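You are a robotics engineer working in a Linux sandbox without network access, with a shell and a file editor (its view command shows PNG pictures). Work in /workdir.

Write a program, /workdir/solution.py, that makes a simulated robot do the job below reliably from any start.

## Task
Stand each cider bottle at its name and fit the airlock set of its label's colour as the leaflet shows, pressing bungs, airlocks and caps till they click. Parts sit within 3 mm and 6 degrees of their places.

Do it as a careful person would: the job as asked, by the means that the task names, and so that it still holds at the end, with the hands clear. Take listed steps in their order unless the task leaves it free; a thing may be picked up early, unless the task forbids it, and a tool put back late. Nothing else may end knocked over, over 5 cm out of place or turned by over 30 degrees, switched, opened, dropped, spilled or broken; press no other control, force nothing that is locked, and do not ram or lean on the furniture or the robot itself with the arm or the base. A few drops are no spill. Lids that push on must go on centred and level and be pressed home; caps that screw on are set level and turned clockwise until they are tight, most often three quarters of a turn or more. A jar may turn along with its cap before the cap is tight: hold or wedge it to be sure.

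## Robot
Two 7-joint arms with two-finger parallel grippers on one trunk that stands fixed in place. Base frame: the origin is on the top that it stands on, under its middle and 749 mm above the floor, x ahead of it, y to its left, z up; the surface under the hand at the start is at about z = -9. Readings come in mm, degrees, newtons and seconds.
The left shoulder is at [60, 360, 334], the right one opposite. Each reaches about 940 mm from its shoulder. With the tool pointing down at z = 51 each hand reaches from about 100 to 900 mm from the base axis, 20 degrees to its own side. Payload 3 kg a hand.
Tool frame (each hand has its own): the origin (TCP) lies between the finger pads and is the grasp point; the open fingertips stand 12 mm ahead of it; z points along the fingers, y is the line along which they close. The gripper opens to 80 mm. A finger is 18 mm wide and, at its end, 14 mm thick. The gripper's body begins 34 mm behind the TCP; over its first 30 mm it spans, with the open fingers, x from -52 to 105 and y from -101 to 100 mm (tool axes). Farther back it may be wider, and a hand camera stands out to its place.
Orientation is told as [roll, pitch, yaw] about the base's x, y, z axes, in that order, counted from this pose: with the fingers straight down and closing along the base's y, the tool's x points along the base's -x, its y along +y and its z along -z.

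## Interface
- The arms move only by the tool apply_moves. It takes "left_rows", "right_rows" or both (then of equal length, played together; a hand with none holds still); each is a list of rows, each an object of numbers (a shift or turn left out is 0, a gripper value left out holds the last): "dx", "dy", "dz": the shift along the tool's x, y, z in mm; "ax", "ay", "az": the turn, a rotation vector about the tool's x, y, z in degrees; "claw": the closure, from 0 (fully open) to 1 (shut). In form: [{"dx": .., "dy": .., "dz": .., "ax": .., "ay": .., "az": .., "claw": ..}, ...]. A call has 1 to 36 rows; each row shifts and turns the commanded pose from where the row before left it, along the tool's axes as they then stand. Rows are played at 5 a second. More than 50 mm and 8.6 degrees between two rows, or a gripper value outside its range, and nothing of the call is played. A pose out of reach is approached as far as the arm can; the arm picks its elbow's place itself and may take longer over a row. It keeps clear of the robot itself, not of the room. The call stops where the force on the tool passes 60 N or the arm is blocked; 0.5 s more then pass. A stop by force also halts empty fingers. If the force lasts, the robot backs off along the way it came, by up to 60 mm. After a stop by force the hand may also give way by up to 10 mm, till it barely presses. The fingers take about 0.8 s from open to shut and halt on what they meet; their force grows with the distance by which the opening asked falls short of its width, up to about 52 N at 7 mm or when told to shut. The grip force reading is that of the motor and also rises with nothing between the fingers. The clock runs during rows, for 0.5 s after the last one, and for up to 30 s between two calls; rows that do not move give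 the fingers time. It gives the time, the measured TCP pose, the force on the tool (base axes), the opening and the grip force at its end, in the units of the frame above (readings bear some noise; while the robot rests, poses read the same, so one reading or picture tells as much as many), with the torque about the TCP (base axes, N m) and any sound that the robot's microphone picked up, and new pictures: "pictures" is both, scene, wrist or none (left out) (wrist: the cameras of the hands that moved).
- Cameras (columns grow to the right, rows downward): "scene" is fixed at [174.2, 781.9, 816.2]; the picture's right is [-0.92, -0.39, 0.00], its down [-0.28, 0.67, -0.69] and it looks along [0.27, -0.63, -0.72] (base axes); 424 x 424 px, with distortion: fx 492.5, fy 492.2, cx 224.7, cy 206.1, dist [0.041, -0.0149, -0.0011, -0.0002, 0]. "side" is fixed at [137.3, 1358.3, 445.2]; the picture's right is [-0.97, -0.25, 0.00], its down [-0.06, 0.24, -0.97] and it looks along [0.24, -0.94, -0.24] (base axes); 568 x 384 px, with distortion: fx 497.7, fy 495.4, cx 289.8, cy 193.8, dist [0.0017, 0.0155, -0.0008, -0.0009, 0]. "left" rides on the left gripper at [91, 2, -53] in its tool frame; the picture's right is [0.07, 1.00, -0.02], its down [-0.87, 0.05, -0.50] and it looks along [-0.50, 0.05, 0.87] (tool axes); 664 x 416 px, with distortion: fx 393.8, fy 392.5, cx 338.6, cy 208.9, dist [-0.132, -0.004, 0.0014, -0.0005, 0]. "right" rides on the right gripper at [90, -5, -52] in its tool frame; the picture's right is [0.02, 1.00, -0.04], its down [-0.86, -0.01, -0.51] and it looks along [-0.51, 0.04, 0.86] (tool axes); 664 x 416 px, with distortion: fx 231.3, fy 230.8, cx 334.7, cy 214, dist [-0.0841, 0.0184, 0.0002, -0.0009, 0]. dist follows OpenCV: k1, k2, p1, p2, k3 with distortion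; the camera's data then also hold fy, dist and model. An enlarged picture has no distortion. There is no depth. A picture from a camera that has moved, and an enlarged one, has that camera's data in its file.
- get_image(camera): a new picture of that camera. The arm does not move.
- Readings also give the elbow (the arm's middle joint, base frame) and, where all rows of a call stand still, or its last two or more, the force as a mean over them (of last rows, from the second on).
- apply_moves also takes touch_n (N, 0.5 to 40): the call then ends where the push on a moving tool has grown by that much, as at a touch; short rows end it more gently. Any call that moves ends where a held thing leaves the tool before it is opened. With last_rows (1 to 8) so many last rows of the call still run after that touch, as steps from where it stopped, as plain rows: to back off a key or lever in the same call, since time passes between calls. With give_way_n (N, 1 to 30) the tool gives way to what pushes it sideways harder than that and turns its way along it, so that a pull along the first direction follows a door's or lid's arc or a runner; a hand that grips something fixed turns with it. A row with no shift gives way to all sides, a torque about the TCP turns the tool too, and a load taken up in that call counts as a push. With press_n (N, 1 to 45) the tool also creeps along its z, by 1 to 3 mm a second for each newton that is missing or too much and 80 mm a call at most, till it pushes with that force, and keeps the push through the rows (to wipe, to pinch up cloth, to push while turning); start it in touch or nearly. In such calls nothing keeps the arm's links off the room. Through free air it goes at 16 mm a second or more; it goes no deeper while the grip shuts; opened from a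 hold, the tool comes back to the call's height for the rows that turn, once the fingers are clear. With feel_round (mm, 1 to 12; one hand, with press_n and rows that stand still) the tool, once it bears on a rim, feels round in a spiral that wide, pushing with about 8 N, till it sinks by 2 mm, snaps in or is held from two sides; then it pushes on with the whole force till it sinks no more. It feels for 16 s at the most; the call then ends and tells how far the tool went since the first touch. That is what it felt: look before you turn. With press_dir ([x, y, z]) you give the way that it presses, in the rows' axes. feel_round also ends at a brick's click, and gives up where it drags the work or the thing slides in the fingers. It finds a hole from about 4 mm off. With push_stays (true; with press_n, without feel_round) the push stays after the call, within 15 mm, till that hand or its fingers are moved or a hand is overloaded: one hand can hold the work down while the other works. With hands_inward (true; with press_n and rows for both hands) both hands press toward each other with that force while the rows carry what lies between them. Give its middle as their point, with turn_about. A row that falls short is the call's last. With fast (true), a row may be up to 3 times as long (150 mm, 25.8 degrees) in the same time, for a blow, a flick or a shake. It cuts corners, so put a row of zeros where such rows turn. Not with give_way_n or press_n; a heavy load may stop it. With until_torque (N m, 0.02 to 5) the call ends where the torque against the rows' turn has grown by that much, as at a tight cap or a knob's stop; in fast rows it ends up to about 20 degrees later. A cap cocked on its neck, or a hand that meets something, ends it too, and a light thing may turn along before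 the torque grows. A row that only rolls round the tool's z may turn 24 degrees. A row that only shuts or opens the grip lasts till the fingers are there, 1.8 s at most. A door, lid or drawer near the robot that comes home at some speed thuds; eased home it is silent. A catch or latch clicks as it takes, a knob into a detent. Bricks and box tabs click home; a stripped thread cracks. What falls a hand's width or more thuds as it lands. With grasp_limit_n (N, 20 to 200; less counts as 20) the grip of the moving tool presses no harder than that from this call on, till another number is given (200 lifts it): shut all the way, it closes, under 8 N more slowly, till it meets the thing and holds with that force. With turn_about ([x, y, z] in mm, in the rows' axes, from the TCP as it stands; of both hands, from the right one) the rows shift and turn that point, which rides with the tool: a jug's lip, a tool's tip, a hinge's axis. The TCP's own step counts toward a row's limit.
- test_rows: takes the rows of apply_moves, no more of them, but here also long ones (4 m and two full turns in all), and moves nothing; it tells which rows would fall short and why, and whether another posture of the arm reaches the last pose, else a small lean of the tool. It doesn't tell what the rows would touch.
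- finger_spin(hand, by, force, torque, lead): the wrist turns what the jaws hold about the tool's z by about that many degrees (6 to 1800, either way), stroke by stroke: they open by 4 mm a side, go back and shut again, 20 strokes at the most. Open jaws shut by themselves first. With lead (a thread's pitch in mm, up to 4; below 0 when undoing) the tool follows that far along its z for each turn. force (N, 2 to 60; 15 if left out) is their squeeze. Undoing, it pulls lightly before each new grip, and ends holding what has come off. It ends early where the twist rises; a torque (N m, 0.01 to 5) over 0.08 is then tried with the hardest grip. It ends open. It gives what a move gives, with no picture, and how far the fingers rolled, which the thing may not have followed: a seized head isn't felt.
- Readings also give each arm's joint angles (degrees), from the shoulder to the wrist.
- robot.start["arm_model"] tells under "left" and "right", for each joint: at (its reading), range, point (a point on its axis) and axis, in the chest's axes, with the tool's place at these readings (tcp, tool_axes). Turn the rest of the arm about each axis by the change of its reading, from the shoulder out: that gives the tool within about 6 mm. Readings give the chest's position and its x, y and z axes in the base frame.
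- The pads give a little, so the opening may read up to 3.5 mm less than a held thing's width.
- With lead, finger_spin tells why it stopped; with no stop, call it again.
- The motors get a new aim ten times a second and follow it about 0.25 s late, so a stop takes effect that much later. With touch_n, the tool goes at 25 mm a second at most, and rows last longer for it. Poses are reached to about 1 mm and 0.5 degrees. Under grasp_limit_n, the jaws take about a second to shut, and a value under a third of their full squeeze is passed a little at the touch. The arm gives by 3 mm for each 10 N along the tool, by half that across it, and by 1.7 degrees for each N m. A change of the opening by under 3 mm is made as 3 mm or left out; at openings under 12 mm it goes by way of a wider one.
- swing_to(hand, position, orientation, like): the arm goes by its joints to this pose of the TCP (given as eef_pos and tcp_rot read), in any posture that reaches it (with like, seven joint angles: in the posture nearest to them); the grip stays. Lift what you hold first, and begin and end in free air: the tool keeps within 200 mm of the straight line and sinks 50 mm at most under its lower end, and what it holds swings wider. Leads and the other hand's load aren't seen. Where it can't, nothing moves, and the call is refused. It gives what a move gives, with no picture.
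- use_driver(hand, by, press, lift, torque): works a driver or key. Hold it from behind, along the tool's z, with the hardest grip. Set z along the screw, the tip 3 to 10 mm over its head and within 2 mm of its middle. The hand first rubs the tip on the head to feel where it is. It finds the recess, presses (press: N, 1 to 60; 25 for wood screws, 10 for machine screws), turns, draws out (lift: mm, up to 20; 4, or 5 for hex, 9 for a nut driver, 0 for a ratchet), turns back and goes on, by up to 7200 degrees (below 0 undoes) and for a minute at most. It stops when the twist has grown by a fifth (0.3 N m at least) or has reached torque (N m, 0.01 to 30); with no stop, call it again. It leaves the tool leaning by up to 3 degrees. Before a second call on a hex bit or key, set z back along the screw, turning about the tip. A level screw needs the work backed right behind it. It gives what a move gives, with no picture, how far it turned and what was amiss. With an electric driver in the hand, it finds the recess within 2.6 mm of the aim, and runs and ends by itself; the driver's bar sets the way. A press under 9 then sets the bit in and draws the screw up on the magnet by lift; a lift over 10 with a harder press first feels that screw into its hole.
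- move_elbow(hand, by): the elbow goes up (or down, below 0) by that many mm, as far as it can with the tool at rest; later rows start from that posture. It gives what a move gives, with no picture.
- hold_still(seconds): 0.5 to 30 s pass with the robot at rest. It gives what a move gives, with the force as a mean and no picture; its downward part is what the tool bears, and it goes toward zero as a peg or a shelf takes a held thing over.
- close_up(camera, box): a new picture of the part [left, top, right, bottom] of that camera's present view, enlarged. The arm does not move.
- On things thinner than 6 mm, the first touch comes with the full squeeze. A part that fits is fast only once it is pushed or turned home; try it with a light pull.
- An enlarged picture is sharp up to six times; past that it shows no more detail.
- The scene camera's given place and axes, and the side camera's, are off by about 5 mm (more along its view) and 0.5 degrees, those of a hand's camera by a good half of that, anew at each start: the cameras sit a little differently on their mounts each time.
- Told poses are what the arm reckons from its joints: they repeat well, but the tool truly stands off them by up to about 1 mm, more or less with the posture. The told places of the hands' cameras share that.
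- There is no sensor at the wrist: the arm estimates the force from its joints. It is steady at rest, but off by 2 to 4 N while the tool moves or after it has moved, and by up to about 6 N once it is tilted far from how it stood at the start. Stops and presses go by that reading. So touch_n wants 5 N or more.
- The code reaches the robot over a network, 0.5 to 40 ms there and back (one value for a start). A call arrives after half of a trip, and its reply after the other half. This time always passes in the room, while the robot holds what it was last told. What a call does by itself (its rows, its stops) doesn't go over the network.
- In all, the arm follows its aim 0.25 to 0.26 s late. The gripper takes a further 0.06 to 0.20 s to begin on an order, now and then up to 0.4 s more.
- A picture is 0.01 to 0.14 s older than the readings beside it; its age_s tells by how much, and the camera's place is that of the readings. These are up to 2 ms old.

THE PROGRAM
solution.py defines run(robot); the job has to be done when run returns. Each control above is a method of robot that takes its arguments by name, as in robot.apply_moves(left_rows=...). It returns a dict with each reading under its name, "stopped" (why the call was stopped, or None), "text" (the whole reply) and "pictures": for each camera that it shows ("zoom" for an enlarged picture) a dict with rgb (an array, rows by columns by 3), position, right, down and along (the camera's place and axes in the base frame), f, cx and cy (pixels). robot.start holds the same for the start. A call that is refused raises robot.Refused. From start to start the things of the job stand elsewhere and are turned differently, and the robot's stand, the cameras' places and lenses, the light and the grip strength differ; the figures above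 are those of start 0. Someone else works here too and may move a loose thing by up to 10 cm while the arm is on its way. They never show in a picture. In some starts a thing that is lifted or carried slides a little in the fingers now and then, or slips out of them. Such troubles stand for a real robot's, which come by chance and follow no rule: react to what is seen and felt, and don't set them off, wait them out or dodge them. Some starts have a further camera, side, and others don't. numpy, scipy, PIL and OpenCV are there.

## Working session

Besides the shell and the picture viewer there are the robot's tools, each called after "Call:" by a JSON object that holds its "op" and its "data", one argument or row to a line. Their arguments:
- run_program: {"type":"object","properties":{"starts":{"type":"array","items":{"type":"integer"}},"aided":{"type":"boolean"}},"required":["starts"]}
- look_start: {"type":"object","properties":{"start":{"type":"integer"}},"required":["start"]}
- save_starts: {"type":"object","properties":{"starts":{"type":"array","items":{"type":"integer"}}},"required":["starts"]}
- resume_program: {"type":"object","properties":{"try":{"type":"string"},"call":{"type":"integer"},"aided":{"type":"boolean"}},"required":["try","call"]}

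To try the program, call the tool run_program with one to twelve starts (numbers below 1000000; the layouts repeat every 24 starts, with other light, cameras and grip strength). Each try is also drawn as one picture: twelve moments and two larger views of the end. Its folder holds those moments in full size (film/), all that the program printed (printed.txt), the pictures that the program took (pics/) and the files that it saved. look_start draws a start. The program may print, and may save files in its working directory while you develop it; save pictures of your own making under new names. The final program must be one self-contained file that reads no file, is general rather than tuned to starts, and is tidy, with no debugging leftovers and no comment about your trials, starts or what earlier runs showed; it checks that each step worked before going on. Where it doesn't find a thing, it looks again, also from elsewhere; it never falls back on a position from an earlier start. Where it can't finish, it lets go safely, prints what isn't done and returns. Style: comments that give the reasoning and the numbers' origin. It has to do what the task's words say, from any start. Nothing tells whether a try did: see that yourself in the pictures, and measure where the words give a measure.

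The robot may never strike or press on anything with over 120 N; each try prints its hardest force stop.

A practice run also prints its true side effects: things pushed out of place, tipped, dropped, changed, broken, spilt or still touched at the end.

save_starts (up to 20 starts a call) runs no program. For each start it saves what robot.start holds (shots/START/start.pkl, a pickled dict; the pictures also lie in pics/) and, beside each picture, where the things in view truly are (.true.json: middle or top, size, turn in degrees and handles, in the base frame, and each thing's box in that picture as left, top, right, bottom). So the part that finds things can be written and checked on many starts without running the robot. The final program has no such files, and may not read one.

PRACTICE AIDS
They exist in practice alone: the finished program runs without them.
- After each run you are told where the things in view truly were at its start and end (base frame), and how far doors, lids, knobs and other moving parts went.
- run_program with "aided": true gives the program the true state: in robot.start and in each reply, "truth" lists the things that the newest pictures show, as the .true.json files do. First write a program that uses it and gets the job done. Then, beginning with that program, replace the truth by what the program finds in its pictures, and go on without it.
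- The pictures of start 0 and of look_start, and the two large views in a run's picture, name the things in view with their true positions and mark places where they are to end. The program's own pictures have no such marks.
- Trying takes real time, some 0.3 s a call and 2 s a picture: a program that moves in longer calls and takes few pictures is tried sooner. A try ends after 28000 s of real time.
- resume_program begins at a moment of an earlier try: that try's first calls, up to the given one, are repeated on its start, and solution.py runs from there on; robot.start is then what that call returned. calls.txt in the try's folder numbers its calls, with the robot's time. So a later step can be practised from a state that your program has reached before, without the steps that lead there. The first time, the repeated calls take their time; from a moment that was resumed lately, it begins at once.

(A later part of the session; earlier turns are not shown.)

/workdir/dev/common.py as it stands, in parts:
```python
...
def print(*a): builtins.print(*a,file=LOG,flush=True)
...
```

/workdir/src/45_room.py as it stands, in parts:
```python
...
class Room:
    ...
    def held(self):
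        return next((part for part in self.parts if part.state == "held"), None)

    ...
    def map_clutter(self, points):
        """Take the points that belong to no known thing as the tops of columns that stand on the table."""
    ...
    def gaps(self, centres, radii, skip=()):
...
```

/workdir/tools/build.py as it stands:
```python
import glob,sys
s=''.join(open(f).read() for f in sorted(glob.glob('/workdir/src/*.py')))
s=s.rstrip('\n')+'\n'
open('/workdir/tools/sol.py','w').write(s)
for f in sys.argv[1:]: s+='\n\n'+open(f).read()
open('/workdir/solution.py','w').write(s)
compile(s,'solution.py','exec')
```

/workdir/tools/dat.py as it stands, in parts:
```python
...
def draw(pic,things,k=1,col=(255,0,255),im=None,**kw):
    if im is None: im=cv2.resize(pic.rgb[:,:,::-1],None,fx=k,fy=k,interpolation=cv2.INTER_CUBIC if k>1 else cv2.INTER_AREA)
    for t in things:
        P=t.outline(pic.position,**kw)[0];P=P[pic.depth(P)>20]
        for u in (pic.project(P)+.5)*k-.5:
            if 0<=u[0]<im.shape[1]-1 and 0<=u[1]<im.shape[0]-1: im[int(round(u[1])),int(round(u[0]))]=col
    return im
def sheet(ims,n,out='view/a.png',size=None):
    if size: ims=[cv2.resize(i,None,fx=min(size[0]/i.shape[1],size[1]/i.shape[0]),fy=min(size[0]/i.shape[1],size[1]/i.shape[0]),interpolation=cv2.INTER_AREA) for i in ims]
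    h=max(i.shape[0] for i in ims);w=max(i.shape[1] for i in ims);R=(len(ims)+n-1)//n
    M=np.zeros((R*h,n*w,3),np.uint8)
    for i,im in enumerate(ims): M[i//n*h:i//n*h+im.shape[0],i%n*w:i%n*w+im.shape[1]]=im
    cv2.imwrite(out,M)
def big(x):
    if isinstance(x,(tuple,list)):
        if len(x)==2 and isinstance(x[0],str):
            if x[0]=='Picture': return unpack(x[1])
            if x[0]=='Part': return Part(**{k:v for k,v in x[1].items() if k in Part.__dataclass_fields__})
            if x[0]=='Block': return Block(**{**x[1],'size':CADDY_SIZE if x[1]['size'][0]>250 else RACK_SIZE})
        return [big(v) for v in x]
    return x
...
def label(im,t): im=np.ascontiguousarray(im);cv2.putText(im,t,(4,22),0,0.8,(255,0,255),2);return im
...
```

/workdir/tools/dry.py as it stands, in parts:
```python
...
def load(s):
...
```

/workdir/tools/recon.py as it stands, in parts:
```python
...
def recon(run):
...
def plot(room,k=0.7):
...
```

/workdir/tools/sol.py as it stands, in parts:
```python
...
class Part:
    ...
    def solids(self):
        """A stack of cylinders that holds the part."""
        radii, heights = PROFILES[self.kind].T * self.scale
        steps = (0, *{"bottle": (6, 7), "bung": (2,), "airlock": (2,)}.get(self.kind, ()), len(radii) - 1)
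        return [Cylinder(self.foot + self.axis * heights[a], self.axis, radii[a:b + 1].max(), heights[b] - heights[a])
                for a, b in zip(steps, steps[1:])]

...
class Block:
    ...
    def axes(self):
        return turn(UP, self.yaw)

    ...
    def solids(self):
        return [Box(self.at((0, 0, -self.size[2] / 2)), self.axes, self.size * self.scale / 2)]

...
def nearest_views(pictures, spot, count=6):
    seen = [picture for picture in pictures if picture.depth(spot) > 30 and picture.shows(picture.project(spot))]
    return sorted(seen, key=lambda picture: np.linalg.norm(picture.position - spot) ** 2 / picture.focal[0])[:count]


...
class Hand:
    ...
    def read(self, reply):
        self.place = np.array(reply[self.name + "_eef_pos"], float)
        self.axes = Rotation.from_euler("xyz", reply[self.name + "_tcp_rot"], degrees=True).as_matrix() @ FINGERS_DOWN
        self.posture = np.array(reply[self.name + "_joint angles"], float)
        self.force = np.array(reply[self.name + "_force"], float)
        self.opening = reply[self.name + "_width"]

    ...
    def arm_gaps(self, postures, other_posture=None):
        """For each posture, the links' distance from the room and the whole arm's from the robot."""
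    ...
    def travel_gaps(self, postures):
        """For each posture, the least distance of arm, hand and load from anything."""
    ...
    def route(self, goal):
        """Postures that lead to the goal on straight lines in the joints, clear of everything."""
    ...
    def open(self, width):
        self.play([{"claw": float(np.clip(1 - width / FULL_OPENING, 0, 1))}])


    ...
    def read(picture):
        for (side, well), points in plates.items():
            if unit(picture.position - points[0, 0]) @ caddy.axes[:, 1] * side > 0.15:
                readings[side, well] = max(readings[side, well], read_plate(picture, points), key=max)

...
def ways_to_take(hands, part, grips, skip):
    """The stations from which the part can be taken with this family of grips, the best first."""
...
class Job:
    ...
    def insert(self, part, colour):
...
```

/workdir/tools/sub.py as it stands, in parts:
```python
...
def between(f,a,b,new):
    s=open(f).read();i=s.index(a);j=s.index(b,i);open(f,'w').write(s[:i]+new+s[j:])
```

```bash
cd /workdir && cat tools/lg.sh tools/recon.py tools/sm.py dev/exp5.py dev/restore.py; tools/lg.sh 030_start17 | cut -c1-220 | head -120
```

```text
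#!/bin/bash
sed -e 's/np.float64(\([^)]*\))/\1/g; s/array(\(\[[^]]*\]\))/\1/g; s/  */ /g; s/\[ /[/g; s/\. / /g; s/\.\]/]/g; s/\.,/,/g; s/stopped in row/row/; s/ (\(left\|right\) hand):/:/' runs/$1/log.txt
import sys;sys.path.insert(0,'/workdir/tools')
from dat import *
class Rb: pass
def recon(run):
    N=notes(run);r=Rb();r.start=pickle.load(open('shots/0/start.pkl','rb'))
    d={t:(x,tr) for t,x,tr in N[::-1]}
    points,views=big(d['survey'][0]);points=points.astype(float);caddy,errors,near=big(d['calibrated'][0])
    room=Room();room.map_table(points);room.caddy=caddy;room.table=caddy.at(-CADDY_SIZE*UP)[2]
    views=[p.corrected(errors[n]) for n,p in views]
    room.rack,ag=find_block(room,views,RACK_SIZE,caddy.scale)
    room.parts=big(d['found'][0]);room.map_clutter(points)
    L=Hand('left',r,room);R=Hand('right',r,room);L.other=R;R.other=L;L.posture=L.parked;R.posture=R.parked
    return room,L,R,views,N
def plot(room,k=0.7):
    H=int(900*k);W=int(1500*k);im=np.full((H,W,3),230,np.uint8);f=lambda p:(int((750-p[1])*k),int((850-p[0])*k))
    h=(room.clutter==0).sum(2)*10
    for i,j in zip(*np.nonzero(h)):
        p=room.LOW[:2]+np.array([i,j])*10;cv2.rectangle(im,f(p),f(p+10),[int(v) for v in cv2.applyColorMap(np.uint8([[min(255,h[i,j]*.7)]]),cv2.COLORMAP_TURBO)[0,0]],-1)
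    for b in(room.caddy,room.rack): cv2.polylines(im,[np.array([f(b.at(b.size*(x,y,0)/2)) for x,y in((1,1),(1,-1),(-1,-1),(-1,1))])],True,(0,60,120),2)
    for y in(360,-360): cv2.circle(im,f((60,y)),int(92*k),(0,0,0),1)
    C={'red':(0,0,255),'green':(0,160,0),'yellow':(0,190,220),'white':(120,120,120)}
    for p in room.parts:
        for t in np.linspace(0.5,p.length-.5,12): cv2.circle(im,f(p.foot+t*p.axis),int(p.radius_at(t)*k),C[p.colour],-1)
    return im
if __name__=='__main__':
    sheet([label(plot(recon(r)[0],0.5),r) for r in sys.argv[1:]],2)
import re,sys,os,numpy as np
def vec(s): return np.array(s.split(),float)
for r in sys.argv[1:]:
    r=os.path.basename(r);out=[];head=r[4:];t=open(f'/workdir/runs/{r}/log.txt').read()
    m=re.search(r'scale=np.float64\(([\d.]{5})[^#]*?\]\] ([\d.]+) (\d+)',t)
    if m: head+=f' s{m[1]} cal{m[2]}/{m[3]}'
    ref=0;done=0;cpu=0
    for l in t.splitlines():
        w=l.split()
        if not w: continue
        tag=w[1] if len(w)>1 and l[0]=='#' else ''
        if tag=='rack': head+=f' rack{w[-1]}'
        elif tag=='found': head+=f' min{min(eval(l[l.index("["):]))}'
        elif tag=='plan' and (float(w[5])>14 or w[7]!='None'): out.append(f'{w[2][0]}-{w[3]} {w[4][0]}{w[5]}/{w[6]}'+'*'*(w[7]!='None'))
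        elif tag in('load','measure'):
            v=re.findall(r'\[(.*?)\]',l);a,b=l.split(']')[1].split()[:2]
            if len(v)==3 and float(b)>.35:
                e,p=vec(v[1]),vec(v[2])
                if np.hypot(*e[:2])>2.3 or abs(e[2])>3 or (tag=='load' and (np.linalg.norm(p)>3.5 or float(a)>5 or float(b)<.55)): out.append(f'{w[0]} {tag[:4]} {w[2][0]}-{w[3]} {a} {b} err{e.round().astype(int)} pr{p.round().astype(int)} t{w[-1]}')
            elif tag=='load' and (np.linalg.norm(vec(v[0]))>3.5 or float(a)>5 or float(b)<.55): out.append(f'{w[0]} load {w[2][0]}-{w[3]} {vec(v[0]).round()} {a} {b}')
        elif tag in('examine','FELT','aside'): out.append(w[0]+' '+tag+('-' if '[] ' in l else ' '+re.sub(r'(\.\d\d)\d+',r'\1',' '.join(w[2:]))[:75]))
        elif w[0] in('Setback','Looking'): out.append('!'+l.split(': ',1)[1][:60].replace('the ',''))
        elif 'not done' in l: out.append(l.upper())
        elif l.endswith(': done.'): done+=1
        elif w[0]=='REFUSED': ref+=1
        elif w[0]=='cpu': cpu=float(w[1])
        elif re.search('blocked|thud|left the|passed|crack',l): out.append(re.sub(r'F \[.*?\]','',' '.join(w))[:100].replace('the ',''))
    res=[]
    for o in out:
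        k=re.sub(r'^#\d+ ','',o)
        if any(k==x[0] for x in res[-3:]): [x for x in res[-3:] if x[0]==k][0][2]+=1
        else: res.append([k,o,1])
    print('==',head,f'DONE{done} ref{ref} cpu{cpu:.0f}:',re.sub(r'\s+',' ',' | '.join(o+(f' x{n}' if n>1 else '') for _,o,n in res)).replace('[ ','[')[:int(os.environ.get('W',900))])
_fetch=Job.fetch;DONE=set()
def fetch(J,p,colour):
    room=J.room;mode=int(abs(STATE0['c'][0]))%3
    if p.kind not in DONE and (mode==0 or sum(q.kind==p.kind for q in J.fitted)==1):
        DONE.add(p.kind)
        if mode<2:
            tilt,lift={'bottle':[(45,2),(60,2)],'bung':[(60,6),(100,40)],'airlock':[(20,30),(60,40)],'bell':[(65,6),(50,20)],'cap':[(105,30),(100,40)]}[p.kind][mode]
            takes=ways_to_take(J.hands,p,table_grips,[])
            st,pose=min(((best_take(takes,q,[]),q) for sp in free_spots(room,p)[:3] for q in resting_poses(p,sp+lift*UP,[tilt],8)),key=lambda x:x[0].cost)
            print('Setback SAB: tip',p,tilt,round(st.cost,1))
            if st.cost==np.inf: return _fetch(J,p,colour)
            J.take(st);J.set_down(pose)
        else:
            _fetch(J,p,colour);h=J.station.hand;h.rise(25);h.open(h.opening+12);print('Setback SAB: drop',p);p.foot,h.load=h.loads[0].foot,None
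        p.state='missing';raise Trouble('sabotage')
    return _fetch(J,p,colour)
Job.fetch=fetch
STATE0={};_run0=_run
def _run(robot):
    STATE0['c']=[t for t in robot.start['truth'] if 'caddy' in t['name']][0]['centre'];_run0(robot)
def unpack(d):
    d=dict(d);d['rgb']=cv2.imdecode(d['rgb'],1);d['hidden']=cv2.imdecode(d['hidden'],0)>0;return Picture(**d)
def big(x):
    if isinstance(x,(tuple,list)):
        if len(x)==2 and isinstance(x[0],str):
            if x[0]=='Picture': return unpack(x[1])
            if x[0]=='Part': return Part(**{k:v for k,v in x[1].items() if k in Part.__dataclass_fields__})
            if x[0]=='Block': return Block(**{**x[1],'size':CADDY_SIZE if x[1]['size'][0]>250 else RACK_SIZE})
        return [big(v) for v in x]
    return x
def restore(robot,src):
    fresh='pictures' in robot.start and 'left' in robot.start['pictures']
    if not fresh: robot.start["pictures"]={n:robot.get_image(camera=n)["pictures"][n] for n in("left","right")}
    J=Job(robot);room=J.room
    if fresh:
        for h in J.hands: h.rise(420-h.place[2])
    N=pickle.load(open(f'/workdir/runs/{src}/notes.pkl','rb'));d={t:x for t,x,tr in N[::-1]}
    points,views=big(d['survey']);points=points.astype(float);caddy,errors,near=big(d['calibrated'])
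    room.map_table(points);room.caddy=caddy;room.table=caddy.at(-CADDY_SIZE*UP)[2]
    room.rack,ag=find_block(room,[p.corrected(errors[n]) for n,p in views],RACK_SIZE,caddy.scale)
    room.parts=big(d['found']);room.map_clutter(points)
    for h,e in zip(J.hands,errors): h.camera_error=e
    return J
#0 start 
 1 apply l 3.6 [647.8 221.9 420.1] F [1.1 1.6 -1.1] w 79.9 
 2 apply l 5.1 [647.8 221.9 419.8] F [1.2 1.8 -0.9] w 0.0 
 3 apply r 8.3 [610.1 -235.9 420.1] F [1 0.6 -2 ] w 79.9 
 4 apply r 9.8 [610.1 -235.9 419.9] F [0.9 0.7 -1.9] w 0.0 
 15 apply l 22.6 [387.3 168.6 496.5] F [0.3 1.1 -1.6] w 0.0 
 21 apply l 27.4 [273.5 178 433.3] F [-1.4 2.5 -1.1] w 0.0 
 30 apply l 34.8 [283.4 528.6 433.4] F [-1.7 1.5 -0.9] w 0.0 
 37 apply l 39.9 [397 468.2 496.7] F [1.1 0.5 -0.7] w 0.0 
 44 apply l 46.4 [573.2 508.2 432.7] F [-1.2 2.3 -0.4] w 0.0 
 54 apply l 56.3 [573.3 187.7 433.5] F [-0.5 2.1 1.1] w 0.0 
 69 apply r 73.5 [392 -97 506.3] F [-0.9 0.3 -0.7] w 0.0 
 75 apply r 78.4 [283.4 -107.4 438.1] F [0 0.2 -1.9] w 0.0 
 85 apply r 87.8 [291.9 -457.4 438.1] F [-0.7 1.2 -2.1] w 0.0 
 92 apply r 92.9 [400.4 -396.8 506.4] F [-0.1 0.6 -1.2] w 0.0 
 99 apply r 99.5 [582.3 -437.3 438.1] F [-1.4 0.5 -1.7] w 0.0 
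 108 apply r 106.3 [582 -117 438.5] F [-0.6 0.3 -1.7] w 0.0 
#1 survey 
#2 calibrated Block(size=[300, 100, 32], top=[265.7, 173.3, 22.3], yaw=53.05700477955768, scale=0.9350745029308348) [[-0.7 2.1 -1.3 -0.1 0 0.3]
 [-1.5 4.3 -4.4 -0.1 0.1 0.1]] 0.98 14 
#3 rack Block(size=[200, 60, 30], top=[365.8, -148 , 20.8], yaw=69.62865284557945, scale=0.9350745029308348) 0.92 
#4 found [0.85, 0.82, 0.69, 0.92, 0.64, 0.93, 0.38, 0.49, 0.31, 0.92, 0.91, 0.93, 0.96, 0.96, 0.91] 
#5 search green airlock 2 0.52 [366.9 -149 39.8] [0 0 1] 
#6 examine green airlock 3 0.63 [366.8 -149 37.6] [0 -0 1] 
#7 search red airlock 2 0.45 [345.4 -206.9 39.8] [0 0 1] 
#8 examine red airlock 3 0.72 [344.6 -206.5 39.2] [-0 0 1] 
#9 plate -1 0 [-0.05, 0.03, 0.22] 
#10 plate -1 -1 [0.15, -0.08, 0.18] 
#11 plate -1 1 [0.05, 0.09, 0.17] 
#12 plates {(-1, 0): [-0.05, 0.03, 0.22], (-1, -1): [0.15, -0.08, 0.18], (-1, 1): [0.05, 0.09, 0.17]} 
#13 plate 1 0 [-0.07, 0.84, 0.14] 
#14 plate 1 -1 [-0.28, 0.27, 0.89] 
#15 plates {(-1, 0): [-0.05, 0.03, 0.22], (-1, -1): [0.15, -0.08, 0.18], (-1, 1): [0.05, 0.09, 0.17], (1, 0): [-0.07, 0.84, 0.14], (1, -1): [-0.28, 0.27, 0.89]} 
#16 plan yellow bottle right 0.8 0 None 
 289 apply r 346.7 [-13.9 159.8 150.5] F [0 -1.5 -2.7] w 40.0 
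Setback with the yellow bottle: there is no clear way for the arm.
#17 plan yellow bottle right 0.8 0 None 
 291 apply r 351.0 [-13.9 159.8 150.5] F [0.1 -1.6 -2.6] w 40.0 
Setback with the yellow bottle: there is no clear way for the arm.
#18 plan yellow bottle right 0.8 0 None 
 293 apply r 355.1 [-13.9 159.8 150.5] F [0.2 -1.7 -2.5] w 40.0 
Setback with the yellow bottle: there is no clear way for the arm.
#19 plan yellow bottle right 0.8 0 None 
 295 apply r 359.0 [-13.9 159.8 150.5] F [0 -1.5 -2.7] w 40.0 
Setback with the yellow bottle: there is no clear way for the arm.
#20 plan yellow bottle right 0.8 0 None 
 297 apply r 362.9 [-13.9 159.8 150.5] F [0 -1.8 -2.8] w 40.0 
Setback with the yellow bottle: there is no clear way for the arm.
#21 plan yellow bottle right 0.8 0 None 
 299 apply r 366.4 [-13.9 159.8 150.5] F [0.1 -1.6 -2.6] w 40.0 
Setback with the yellow bottle: there is no clear way for the arm.
#22 plan yellow bottle right 0.9 0 None 
 301 apply r 370.0 [-13.9 159.8 150.5] F [0.1 -1.6 -2.8] w 40.0 
Setback with the yellow bottle: there is no clear way for the arm.
#23 plan yellow bottle right 1.0 0 None 
 303 apply r 374.2 [-13.9 159.8 150.5] F [0.1 -1.7 -2.7] w 40.0 
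Setback with the yellow bottle: there is no clear way for the arm.
#24 plan yellow bottle right 1.9 0 None 
 305 apply r 378.0 [-13.9 159.8 150.5] F [0 -1.5 -2.7] w 40.0 
Setback with the yellow bottle: there is no clear way for the arm.
#25 plan yellow bottle right 2.7 0 None 
 307 apply r 381.4 [-13.9 159.8 150.5] F [0 -1.6 -2.5] w 40.0 
Setback with the yellow bottle: there is no clear way for the arm.
#26 plan green bottle right 4.2 20 None 
 309 apply r 385.1 [-13.9 159.8 150.5] F [0.1 -1.7 -2.6] w 40.0 
Setback with the green bottle: there is no clear way for the arm.
#27 plan green bottle right 5.0 20 None 
 311 apply r 388.6 [-13.9 159.8 150.5] F [0.1 -1.5 -2.6] w 40.0 
Setback with the green bottle: there is no clear way for the arm.
#28 plan green bottle right 5.0 -20 None 
 313 apply r 391.7 [-13.9 159.8 150.5] F [0 -1.6 -2.4] w 40.0 
Setback with the green bottle: there is no clear way for the arm.
#29 plan green bottle right 6.1 -20 None 
 315 apply r 395.4 [-13.9 159.8 150.5] F [0 -1.7 -2.5] w 40.0 
Setback with the green bottle: there is no clear way for the arm.
#30 plan green bottle right 6.4 27 None 
 317 apply r 399.2 [-13.9 159.8 150.5] F [-0.2 -1.7 -2.4] w 40.0 
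Setback with the green bottle: there is no clear way for the arm.
#31 plan green bottle left 6.6 35 None 
Setback with the green bottle: there is no clear way for the arm.
#32 plan green bottle right 7.0 43 None 
 320 apply r 407.1 [-13.9 159.8 150.5] F [-0.2 -1.7 -2.5] w 40.0 
Setback with the green bottle: there is no clear way for the arm.
#33 plan green bottle left 7.1 -27 None 
Setback with the green bottle: there is no clear way for the arm.
#34 plan green bottle left 7.1 35 None 
Setback with the green bottle: there is no clear way for the arm.
#35 plan green bottle left 7.4 -27 None 
Setback with the green bottle: there is no clear way for the arm.
#36 plan red bottle left 4.9 -20 None 
Setback with the red bottle: there is no clear way for the arm.
#37 plan red bottle left 4.9 -20 None 
Setback with the red bottle: there is no clear way for the arm.
#38 plan red bottle left 5.0 20 None 
Setback with the red bottle: there is no clear way for the arm.
#39 plan red bottle left 5.1 -20 None 
 340 apply l 455.6 [270 723.8 463.8] F [0.5 4.3 -0.4] w 40.0 
#40 measure red bottle [0.3 1.4 0.1] 0 0.78 | err [0.8 1.1 -0.4] prior [0.4 -0.3 -0.5] tilt 0
 346 apply l 460.8 [362.5 520.6 179.1] F [0.2 3.9 -1 ] w 40.0 
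 347 apply l 463.3 [361.3 520.7 130.2] F [0.6 2.5 -0.5] w 40.0 
 348 apply l 464.4 [361.3 520.7 130.1] F [0.6 2.2 -0.2] w 29.5 
 349 apply l 466.0 [360.8 520.5 180.4] F [0.1 1.9 -4 ] w 29.5 
#41 load red bottle [0.8 0.1 -0.4] 0.4 0.83 | err [0.1 0.2 0.6] prior [0.3 -0.4 -0 ] tilt -0
#42 caddy [0 0.1 0.2] 1.0 
 361 apply l 477.1 [209.7 97.8 167.1] F [1.3 2.9 -4.2] w 29.5 
 362 apply l 480.0 [210 97.6 137.8] F [1.3 2.7 -3.8] w 29.5 row 12: TOUCH 
#43 touch [0.3 -0.2 1 ] 
 363 apply l 480.9 [210 97.5 137.8] F [1.4 2.7 -0.5] w 40.5 
 364 apply l 482.5 [209.8 97.5 187.8] F [0.6 3.6 -1.5] w 40.5 
#44 measure red bottle [1 -0.8 0.1] 0 0.88 | err [0.4 -0.3 0.1] prior [-0.5 0.5 -0 ] tilt 0
#45 done red bottle home 
#46 plan red bung left 3.9 -12 None 
 367 apply l 486.1 [209.8 97.5 187.5] F [1.1 3.3 -1.1] w 37.5 
#47 measure red bung [-0 -0.3 -0 ] 0 0.92 | err [-0 0.7 -0.5] prior [0 1 -0.5] tilt 0
 379 apply l 499.0 [520.5 532.8 71.2] F [0.7 2 0.6] w 37.5 
 380 apply l 501.6 [520.4 532.8 20.5] F [-0.7 2.1 -0.2] w 37.5 
 381 apply l 502.9 [520 532.7 20.7] F [0.1 2.9 -0.3] w 20.4 
 382 apply l 504.4 [519.5 532.4 70.4] F [0.9 2.9 0.1] w 19.9 
#48 load red bung [0.3 0.6 -0.1] 0.6 0.95 | err [0.4 0.3 -0.6] prior [-0 -0.2 -0.8] tilt -0
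#49 measure red bottle [0.2 0.3 0.1] 0 0.9 | err [0.6 -0 0.2] prior [0.4 -0.3 0.1] tilt 0
```

```bash
cd /workdir && cat tools/dat.py && python3 - <<'E'
import pickle,numpy as np
np.set_printoptions(precision=0,suppress=True,linewidth=200)
C=pickle.load(open('runs/030_start17/calls.pkl','rb'))
for c in C:
    n,ctl,k,r=c[:4]
    if 262<=n<=341 and ctl!='hold_still':
        h=k.get('hand') or ('left' if 'left_rows' in k else 'right')
        if ctl=='swing_to': print(n,h,np.array(r[h+'_eef_pos']),np.array(r[h+'_joint angles']),np.array(k['like']),round(c[4],1) if len(c)>4 else '')
E
```

```text
import sys,pickle,time;sys.path.insert(0,'/workdir/tools')
from sol import *
def unpack(d):
    d=dict(d);d['rgb']=cv2.imdecode(d['rgb'],1);d['hidden']=cv2.imdecode(d['hidden'],0)>0;return Picture(**d)
COL={'apple':'green','pear':'yellow','cherry':'red'}
def truth_things(th):
    parts=[];caddy=None;other=[]
    C=[t for t in th if 'caddy' in t['name']][0];s=C['size'][0]/300
    caddy=Block(CADDY_SIZE,np.array(C['centre'])+16*s*UP,C['yaw'],s)
    for t in th:
        n=t['name'];w=n.split()
        if n.endswith('cider bottle'): kind,col='bottle',COL[w[0]]
        elif w[-1] in('bung','cap','airlock'): kind,col=w[-1],w[0]
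        elif w[-1]=='bell': kind,col='bell','white'
        else:
            if 'caddy' not in n: other.append(t)
            continue
        ax=turn(UP,t['yaw'])@turn(Y,-t.get('tilt',0))@UP
        p=Part(kind,col,np.zeros(3),ax,s,'loose');p.foot=np.array(t['centre'])-ax*p.length/2;parts.append(p)
    return caddy,parts,other
def hmap(P,cell=5):
    H=np.full((1100//cell,1700//cell),-99.)
    i=((1000-P[:,0])/cell).astype(int);j=((850-P[:,1])/cell).astype(int);k=(i>=0)&(i<H.shape[0])&(j>=0)&(j<H.shape[1])&(P[:,2]>-60)
    np.maximum.at(H,(i[k],j[k]),P[k,2]);im=cv2.applyColorMap(np.clip((H+30)/400*255,0,255).astype(np.uint8),cv2.COLORMAP_TURBO);im[H<-90]=0;return im
def draw(pic,things,k=1,col=(255,0,255),im=None,**kw):
    if im is None: im=cv2.resize(pic.rgb[:,:,::-1],None,fx=k,fy=k,interpolation=cv2.INTER_CUBIC if k>1 else cv2.INTER_AREA)
    for t in things:
        P=t.outline(pic.position,**kw)[0];P=P[pic.depth(P)>20]
        for u in (pic.project(P)+.5)*k-.5:
            if 0<=u[0]<im.shape[1]-1 and 0<=u[1]<im.shape[0]-1: im[int(round(u[1])),int(round(u[0]))]=col
    return im
def sheet(ims,n,out='view/a.png',size=None):
    if size: ims=[cv2.resize(i,None,fx=min(size[0]/i.shape[1],size[1]/i.shape[0]),fy=min(size[0]/i.shape[1],size[1]/i.shape[0]),interpolation=cv2.INTER_AREA) for i in ims]
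    h=max(i.shape[0] for i in ims);w=max(i.shape[1] for i in ims);R=(len(ims)+n-1)//n
    M=np.zeros((R*h,n*w,3),np.uint8)
    for i,im in enumerate(ims): M[i//n*h:i//n*h+im.shape[0],i%n*w:i%n*w+im.shape[1]]=im
    cv2.imwrite(out,M)
def big(x):
    if isinstance(x,(tuple,list)):
        if len(x)==2 and isinstance(x[0],str):
            if x[0]=='Picture': return unpack(x[1])
            if x[0]=='Part': return Part(**{k:v for k,v in x[1].items() if k in Part.__dataclass_fields__})
            if x[0]=='Block': return Block(**{**x[1],'size':CADDY_SIZE if x[1]['size'][0]>250 else RACK_SIZE})
        return [big(v) for v in x]
    return x
def notes(run): return pickle.load(open(f'/workdir/runs/{run}/notes.pkl','rb'))
def label(im,t): im=np.ascontiguousarray(im);cv2.putText(im,t,(4,22),0,0.8,(255,0,255),2);return im
np.set_printoptions(precision=2,suppress=True,linewidth=200)
262 left [408. 180. 122.] [ 41.  24.   0. 124. -28.  85. -79.] [ 40.  24.   1. 124. -28.  86. -79.] 0.3
263 left [405. 225. 166.] [ 35.  17.  -1. 127. -24.  90. -77.] [ 34.  17.   0. 127. -24.  90. -77.] 0.0
264 left [380. 289. 229.] [ 29.   5.  -6. 132. -16.  97. -74.] [ 25.   5.  -1. 132. -16.  97. -74.] 0.0
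265 left [340. 332. 278.] [ 16.  -6.  -3. 136.  -9. 104. -71.] [ 16.  -6.  -3. 137.  -9. 104. -71.] 0.0
266 left [292. 367. 225.] [  1.  -7.  -5. 147.   2.  95. -64.] [  2.  -7.  -6. 147.   2.  95. -64.] 0.0
267 left [266. 377. 200.] [ -4.  -8. -10. 154.   8.  90. -60.] [ -7.  -8.  -7. 154.   8.  90. -60.] 0.0
268 left [241. 380. 177.] [-14.  -9. -10. 160.  15.  84. -56.] [-15.  -9.  -8. 160.  15.  84. -56.] 0.0
269 left [224. 379. 161.] [-18. -10. -14. 166.  20.  80. -53.] [-22. -10.  -9. 165.  20.  80. -53.] 0.0
272 left [257. 423. 180.] [-21. -12. -14. 160.  16.  80. -45.] [-22. -12. -13. 160.  17.  80. -46.] 2.0
273 left [297. 508. 228.] [-30. -16. -11. 151.  12.  80. -33.] [-30. -16. -11. 151.  11.  80. -33.] 0.0
274 left [304. 656. 361.] [-42. -22. -10. 135.   2.  80. -10.] [-43. -22.  -9. 135.   2.  80. -10.] 0.0
275 left [270. 724. 464.] [-48. -26. -10. 125.  -4.  81.   4.] [-51. -26.  -7. 125.  -3.  80.   3.] 0.0
276 right [ 387. -536.  354.] [-31. -15.   9. 130. -11.  91.  20.] [-31. -16.   9. 130. -11.  91.  20.] 1.6
277 right [ 364. -353.  283.] [-14.  -5.  29. 135. -18. 103.  37.] [-12.  -5.  27. 135. -18. 103.  37.] 0.0
278 right [ 262. -234.  256.] [  7.   7.  48. 141. -26. 115.  55.] [  8.   7.  47. 141. -26. 115.  55.] 0.0
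279 right [ 206. -200.  259.] [ 17.  13.  58. 144. -30. 122.  65.] [ 19.  12.  57. 144. -30. 121.  65.] 0.0
280 right [192. -95. 241.] [ 28.  24.  59. 132. -37. 122.  64.] [ 28.  24.  59. 132. -37. 122.  65.] 0.0
281 right [166. -28. 228.] [ 34.  32.  61. 123. -42. 122.  65.] [ 35.  32.  60. 123. -41. 122.  64.] 0.0
282 right [133.  27. 216.] [ 43.  36.  58. 116. -45. 120.  63.] [ 41.  39.  61. 115. -46. 122.  64.] 0.0
283 right [ 95.  75. 201.] [ 49.  43.  59. 108. -48. 120.  62.] [ 47.  45.  62. 108. -50. 122.  64.] 0.0
284 right [ 48. 119. 182.] [ 54.  54.  64.  99. -55. 123.  64.] [ 54.  53.  63.  99. -55. 122.  63.] 0.0
285 right [ -2. 152. 157.] [ 63.  58.  60.  91. -56. 120.  62.] [ 61.  61.  64.  91. -59. 122.  63.] 0.0
286 right [-14. 160. 150.] [ 65.  59.  60.  89. -57. 120.  61.] [ 63.  62.  64.  89. -60. 122.  63.] 0.0
328 right [ 48. 161. 157.] [ 62.  53.  56.  96. -62. 117.  58.] [ 62.  53.  56.  96. -62. 117.  58.] 3.4
329 right [105. 157. 166.] [ 60.  47.  51. 102. -67. 114.  55.] [ 59.  48.  52. 102. -67. 115.  55.] 0.0
330 right [162. 147. 178.] [ 58.  41.  47. 109. -71. 112.  52.] [ 56.  42.  48. 109. -72. 113.  52.] 0.0
331 right [218. 130. 193.] [ 54.  36.  44. 115. -77. 110.  50.] [ 54.  37.  45. 115. -77. 111.  50.] 0.0
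332 right [302.  88. 222.] [ 48.  28.  40. 125. -85. 108.  45.] [ 49.  28.  39. 125. -85. 108.  45.] 0.0
333 right [436. -73. 282.] [  38.    8.   26.  148. -103.  100.   34.] [  39.    8.   25.  148. -103.  100.   34.] 0.0
334 right [442. -92. 286.] [  37.    6.   25.  150. -104.   99.   33.] [  38.    6.   24.  150. -104.   99.   33.] 0.0
335 right [ 499. -291.  313.] [ 24.  -0.  14. 145. -84.  95.  27.] [ 19.  -0.  19. 145. -84.  95.  27.] 0.0
336 right [ 474. -448.  331.] [  3.  -6.  12. 140. -65.  92.  21.] [  2.  -6.  12. 140. -65.  92.  21.] 0.0
337 right [ 408. -569.  353.] [-16. -13.   5. 135. -43.  88.  15.] [-17. -13.   5. 135. -43.  88.  15.] 0.0
338 right [ 303. -696.  432.] [-43. -23.  -6. 127. -11.  82.   6.] [-44. -23.  -5. 127. -11.  82.   5.] 0.0
339 right [ 271. -723.  464.] [-49. -26.  -8. 125.  -4.  80.   3.] [-51. -26.  -7. 125.  -3.  80.   3.] 0.0
341 left [367. 601. 265.] [-35. -16.   0. 145. -10.  63. -15.] [-36. -16.   2. 145.  -9.  63. -16.] 0.0
```

```bash
cd /workdir && python3 tools/build.py && cat > /tmp/t1.py <<'E'
import sys;sys.path.insert(0,'tools')
from recon import *
room,L,R,views,N=recon('030_start17')
C=pickle.load(open('runs/030_start17/calls.pkl','rb'))
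r=[c for c in C if c[0]==289][0][3];L.read(r);R.read(r)
print(room.unseen)
for op in (0,40):
    R.opening=op
    via=np.array([19.,12,57,144,-30,121,65])
    line=np.linspace(R.posture,via,20)
    print(op,R.travel_gaps(line).round(0),R.arm_gaps(line).round(0))
    line=np.linspace(np.array([63.,62,64,89,-60,122,63]),via,20)
    print(op,R.travel_gaps(line).round(0),R.arm_gaps(line).round(0))
    t=time.time()
    try: print(R.route(R.parked))
    except Trouble as e: print(e)
    print(time.time()-t)
cv2.imwrite('view/a.png',np.vstack([plot(room,0.5),plot(recon('030_start18')[0],0.5)]))
E
python3 /tmp/t1.py
```

```text
[Box(middle=array([ 875.24, -180.39,    0.  ]), axes=array([[ 0.3 , -0.95,  0.  ],
       [ 0.95,  0.3 ,  0.  ],
       [ 0.  ,  0.  ,  1.  ]]), half=array([2000.,   35., 1500.]))]
0 [24. 26. 21. 14. 10.  9. 11. 12. 16. 20. 20. 21. 23. 23. 24. 27. 32. 39. 40. 40.] [24. 26. 21. 14. 10.  9. 11. 16. 21. 20. 20. 21. 23. 23. 24. 27. 32. 39. 40. 40.]
0 [25. 28. 20. 14. 10.  9. 11. 11. 14. 19. 20. 22. 21. 20. 22. 25. 31. 37. 40. 40.] [29. 28. 20. 14. 10.  9. 11. 16. 20. 19. 20. 22. 21. 20. 22. 25. 31. 37. 40. 40.]
there is no clear way for the arm
1.8255479335784912
40 [24. 26. 21. 14. 10.  9. 11. 12. 16. 20. 20. 21. 23. 23. 24. 27. 32. 39. 40. 40.] [24. 26. 21. 14. 10.  9. 11. 16. 21. 20. 20. 21. 23. 23. 24. 27. 32. 39. 40. 40.]
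40 [25. 28. 20. 14. 10.  9. 11. 11. 14. 19. 20. 22. 21. 20. 22. 25. 31. 37. 40. 40.] [29. 28. 20. 14. 10.  9. 11. 16. 20. 19. 20. 22. 21. 20. 22. 25. 31. 37. 40. 40.]
there is no clear way for the arm
1.562577247619629
```

View /workdir/view/a.png

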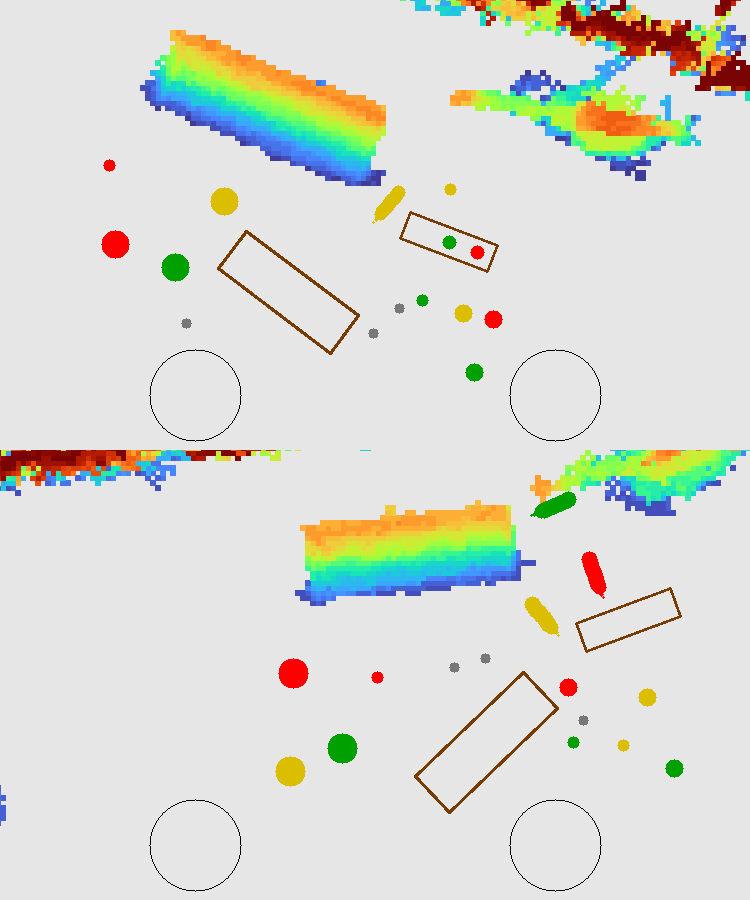

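```bash
cd /workdir && cat > /tmp/t2.py <<'E'
import sys;sys.path.insert(0,'tools')
from recon import *
room,L,R,views,N=recon('030_start18')
p=[q for q in room.parts if str(q)=='green airlock'][0]
print(p, room.unseen)
for t in N[0][2]:
    if any(w in t['name'] for w in('can','leaf','green airlock')): print(t)
vs=nearest_views(views,p.core,4)
ims=[draw(v,[p]) for v in vs]
sheet(ims,2)
points,_=big([x for t,x,tr in N if t=='survey'][0]);points=points.astype(float)
k=(np.abs(points[:,0]-750)<200)&(np.abs(points[:,1]+400)<300)&(points[:,2]>20)
P=points[k];im=np.full((420,1020,3),255,np.uint8)
for q in P:
    if q[2]<410:
        im[int(410-q[2]),int(-100-q[1])]=cv2.applyColorMap(np.uint8([[(q[0]-550)/400*255]]),cv2.COLORMAP_TURBO)[0,0]
        if abs(q[1]+350)<50: im[int(410-q[2]),int(610+q[0]-550)]=0
cv2.imwrite('view/b.png',im)
E
python3 /tmp/t2.py; tools/lg.sh 030_start18 | grep -n "green airlock" | cut -c1-200 | head
```

```text
green airlock [Box(middle=array([922.24,  23.03,   0.  ]), axes=array([[ 0.14,  0.99,  0.  ],
       [-0.99,  0.14,  0.  ],
       [ 0.  ,  0.  ,  1.  ]]), half=array([2000.,   35., 1500.]))]
{'name': 'green airlock', 'centre': [736.0, -351.0, 15.0], 'size': [33.0, 33.0, 84.0], 'yaw': -157.0, 'tilt': 90, 'foot_top_z': [-7.0, 37.0]}
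{'name': 'green airlock cap', 'centre': [214.0, -598.0, 4.0], 'size': [40.0, 40.0, 12.0], 'yaw': -4.0, 'tilt': 0, 'foot_top_z': [-2.0, 10.0]}
280:Setback with the green airlock: no hand can get at the green airlock and bring it to its place.
281:Setback with the green airlock: no hand can get at the green airlock and bring it to its place.
282:Setback with the green airlock: no hand can get at the green airlock and bring it to its place.
283:Setback with the green airlock: no hand can get at the green airlock and bring it to its place.
284:Setback with the green airlock: no hand can get at the green airlock and bring it to its place.
285:Setback with the green airlock: no hand can get at the green airlock and bring it to its place.
286:Setback with the green airlock: no hand can get at the green airlock and bring it to its place.
287:Setback with the green airlock: no hand can get at the green airlock and bring it to its place.
288:Setback with the green airlock: no hand can get at the green airlock and bring it to its place.
289:Setback with the green airlock: no hand can get at the green airlock and bring it to its place.
```

View /workdir/view/a.png

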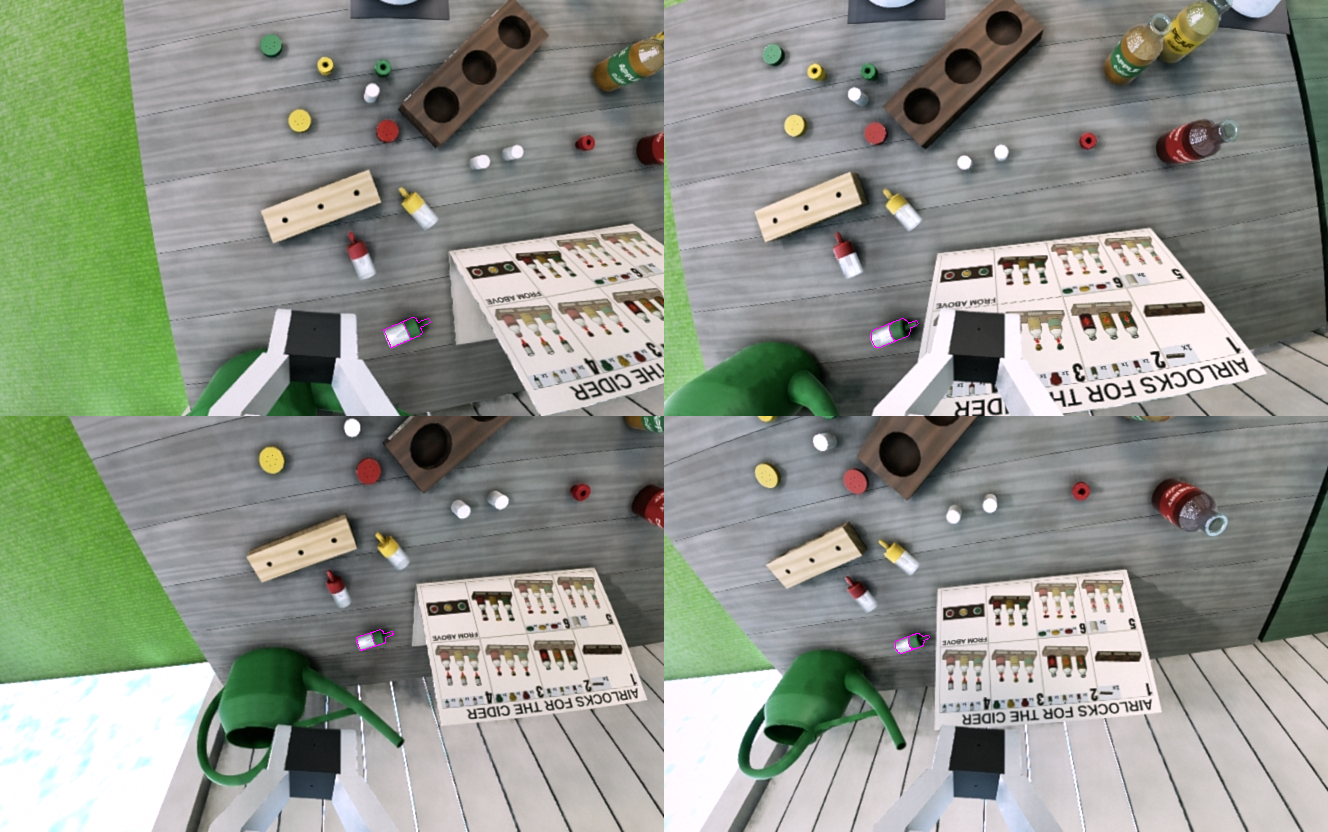

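View /workdir/view/b.png

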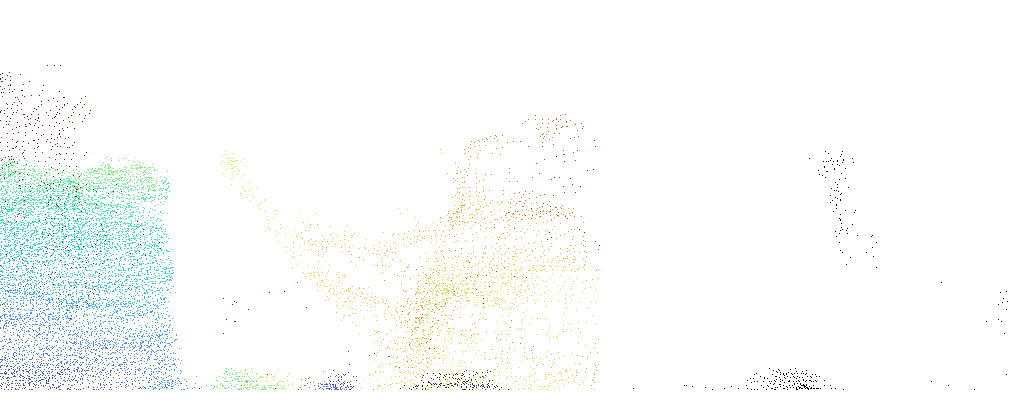

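```bash
cd /workdir && cat tools/sub.py && python3 - <<'E'
import sys;sys.path.insert(0,'tools')
from sub import sub,between
f='src/45_room.py'
between(f,'    def map_clutter(self, points):','        filled[0, 0, 0] = True','''    def map_clutter(self, points):
        """Take the points that belong to no known thing as the tops of obstacles."""
        known = self.stand + [solid for thing in self.things for solid in thing.solids()]
        edges = [np.arange(low, high + 1, self.CELL) for low, high in zip(self.LOW, self.HIGH)]
        bare = np.histogram2d(*points[np.abs(points[:, 2] - self.table) < 10, :2].T, edges[:2])[0] > 0
        points = points[points[:, 2] > self.table + 25]  # the table's own points scatter by up to 20 mm
        points = points[gaps(known, points, 0.0) > 25]
        patches, _ = ndimage.label(np.histogramdd(points, edges)[0] > 0, np.ones((3, 3, 3)))
        # Mismatches make small patches, or flat ones in the lowest 60 mm.
        real = (np.bincount(patches.ravel()) >= 40) & np.isin(np.arange(patches.max() + 1), patches[..., 6:])
        tops = real[patches] & (patches > 0)
        # They reach down to the table, unless that was seen under them, as under a spout.
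        overhangs = ndimage.maximum_filter1d(tops, 3, origin=-1)
        columns = np.maximum.accumulate(tops[..., ::-1], axis=2)[..., ::-1]
        filled = np.where(ndimage.binary_erosion(bare)[..., None], overhangs, columns)
''')
E
python3 tools/build.py; sed -n 85,115p src/45_room.py; cat > /tmp/t3.py <<'E'
import sys;sys.path.insert(0,'tools')
from recon import *
room,L,R,views,N=recon('030_start18')
p=[q for q in room.parts if str(q)=='green airlock'][0]
F=(room.clutter==0)
im=np.hstack([cv2.resize(np.uint8(255*~F[a:b,30:90,:40].any(0).T[::-1,::-1]),None,fx=6,fy=6,interpolation=0) for a,b in((75,92),(92,98),(98,103))])
cv2.imwrite('view/a.png',im)
for g in(final_grips,table_grips):
    for s in ways_to_take((L,R),p,g,[])[:5]: print(g.__name__,s.hand.name,round(s.cost,1),s.held.axis,s.axes[:,2])
E
python3 /tmp/t3.py
```

```text
def sub(p,a,b):
    p='/workdir/'+p;s=open(p).read();assert s.count(a)==1,(p,a,s.count(a));open(p,'w').write(s.replace(a,b))

def between(f,a,b,new):
    s=open(f).read();i=s.index(a);j=s.index(b,i);open(f,'w').write(s[:i]+new+s[j:])
        bare = ndimage.uniform_filter(1.0 * (np.abs(self.relief) < 15), 7) > 0.4
        self.tabletop = ndimage.grey_closing(bare, 25)  # closes over things up to 125 mm wide

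    def on_table(self, places):
        cells = np.moveaxis((places[..., :2] - WORKPLACE[0]) / 5, -1, 0)
        return ndimage.map_coordinates(self.tabletop, cells, order=0)

    def map_clutter(self, points):
        """Take the points that belong to no known thing as the tops of obstacles."""
        known = self.stand + [solid for thing in self.things for solid in thing.solids()]
        edges = [np.arange(low, high + 1, self.CELL) for low, high in zip(self.LOW, self.HIGH)]
        bare = np.histogram2d(*points[np.abs(points[:, 2] - self.table) < 10, :2].T, edges[:2])[0] > 0
        points = points[points[:, 2] > self.table + 25]  # the table's own points scatter by up to 20 mm
        points = points[gaps(known, points, 0.0) > 25]
        patches, _ = ndimage.label(np.histogramdd(points, edges)[0] > 0, np.ones((3, 3, 3)))
        # Mismatches make small patches, or flat ones in the lowest 60 mm.
        real = (np.bincount(patches.ravel()) >= 40) & np.isin(np.arange(patches.max() + 1), patches[..., 6:])
        tops = real[patches] & (patches > 0)
        # They reach down to the table, unless that was seen under them, as under a spout.
        overhangs = ndimage.maximum_filter1d(tops, 3, origin=-1)
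        columns = np.maximum.accumulate(tops[..., ::-1], axis=2)[..., ::-1]
        filled = np.where(ndimage.binary_erosion(bare)[..., None], overhangs, columns)
        filled[0, 0, 0] = True  # distances need something to be measured from
        self.clutter = (ndimage.distance_transform_edt(~filled) * self.CELL).astype(np.float32)
        # The cameras see up to about 350 mm. What reaches that far ahead of the robot is a wall, and goes on.
        tall = points[(points[:, 2] > self.table + 330) & (points[:, 0] > 600), :2].astype(np.float32)
        self.unseen = []
        if len(tall) > 200:
            dx, dy, x, y = cv2.fitLine(tall, cv2.DIST_L1, 0, 0.01, 0.01).ravel()
            axes = np.column_stack([(dx, dy, 0), (-dy, dx, 0), UP])
            self.unseen = [Box(np.array([x, y, 0]), axes, np.array([2000.0, 35, 1500]))]
table_grips right 17.3 [0. 1. 0.] [ 0.71  0.3  -0.64]
```

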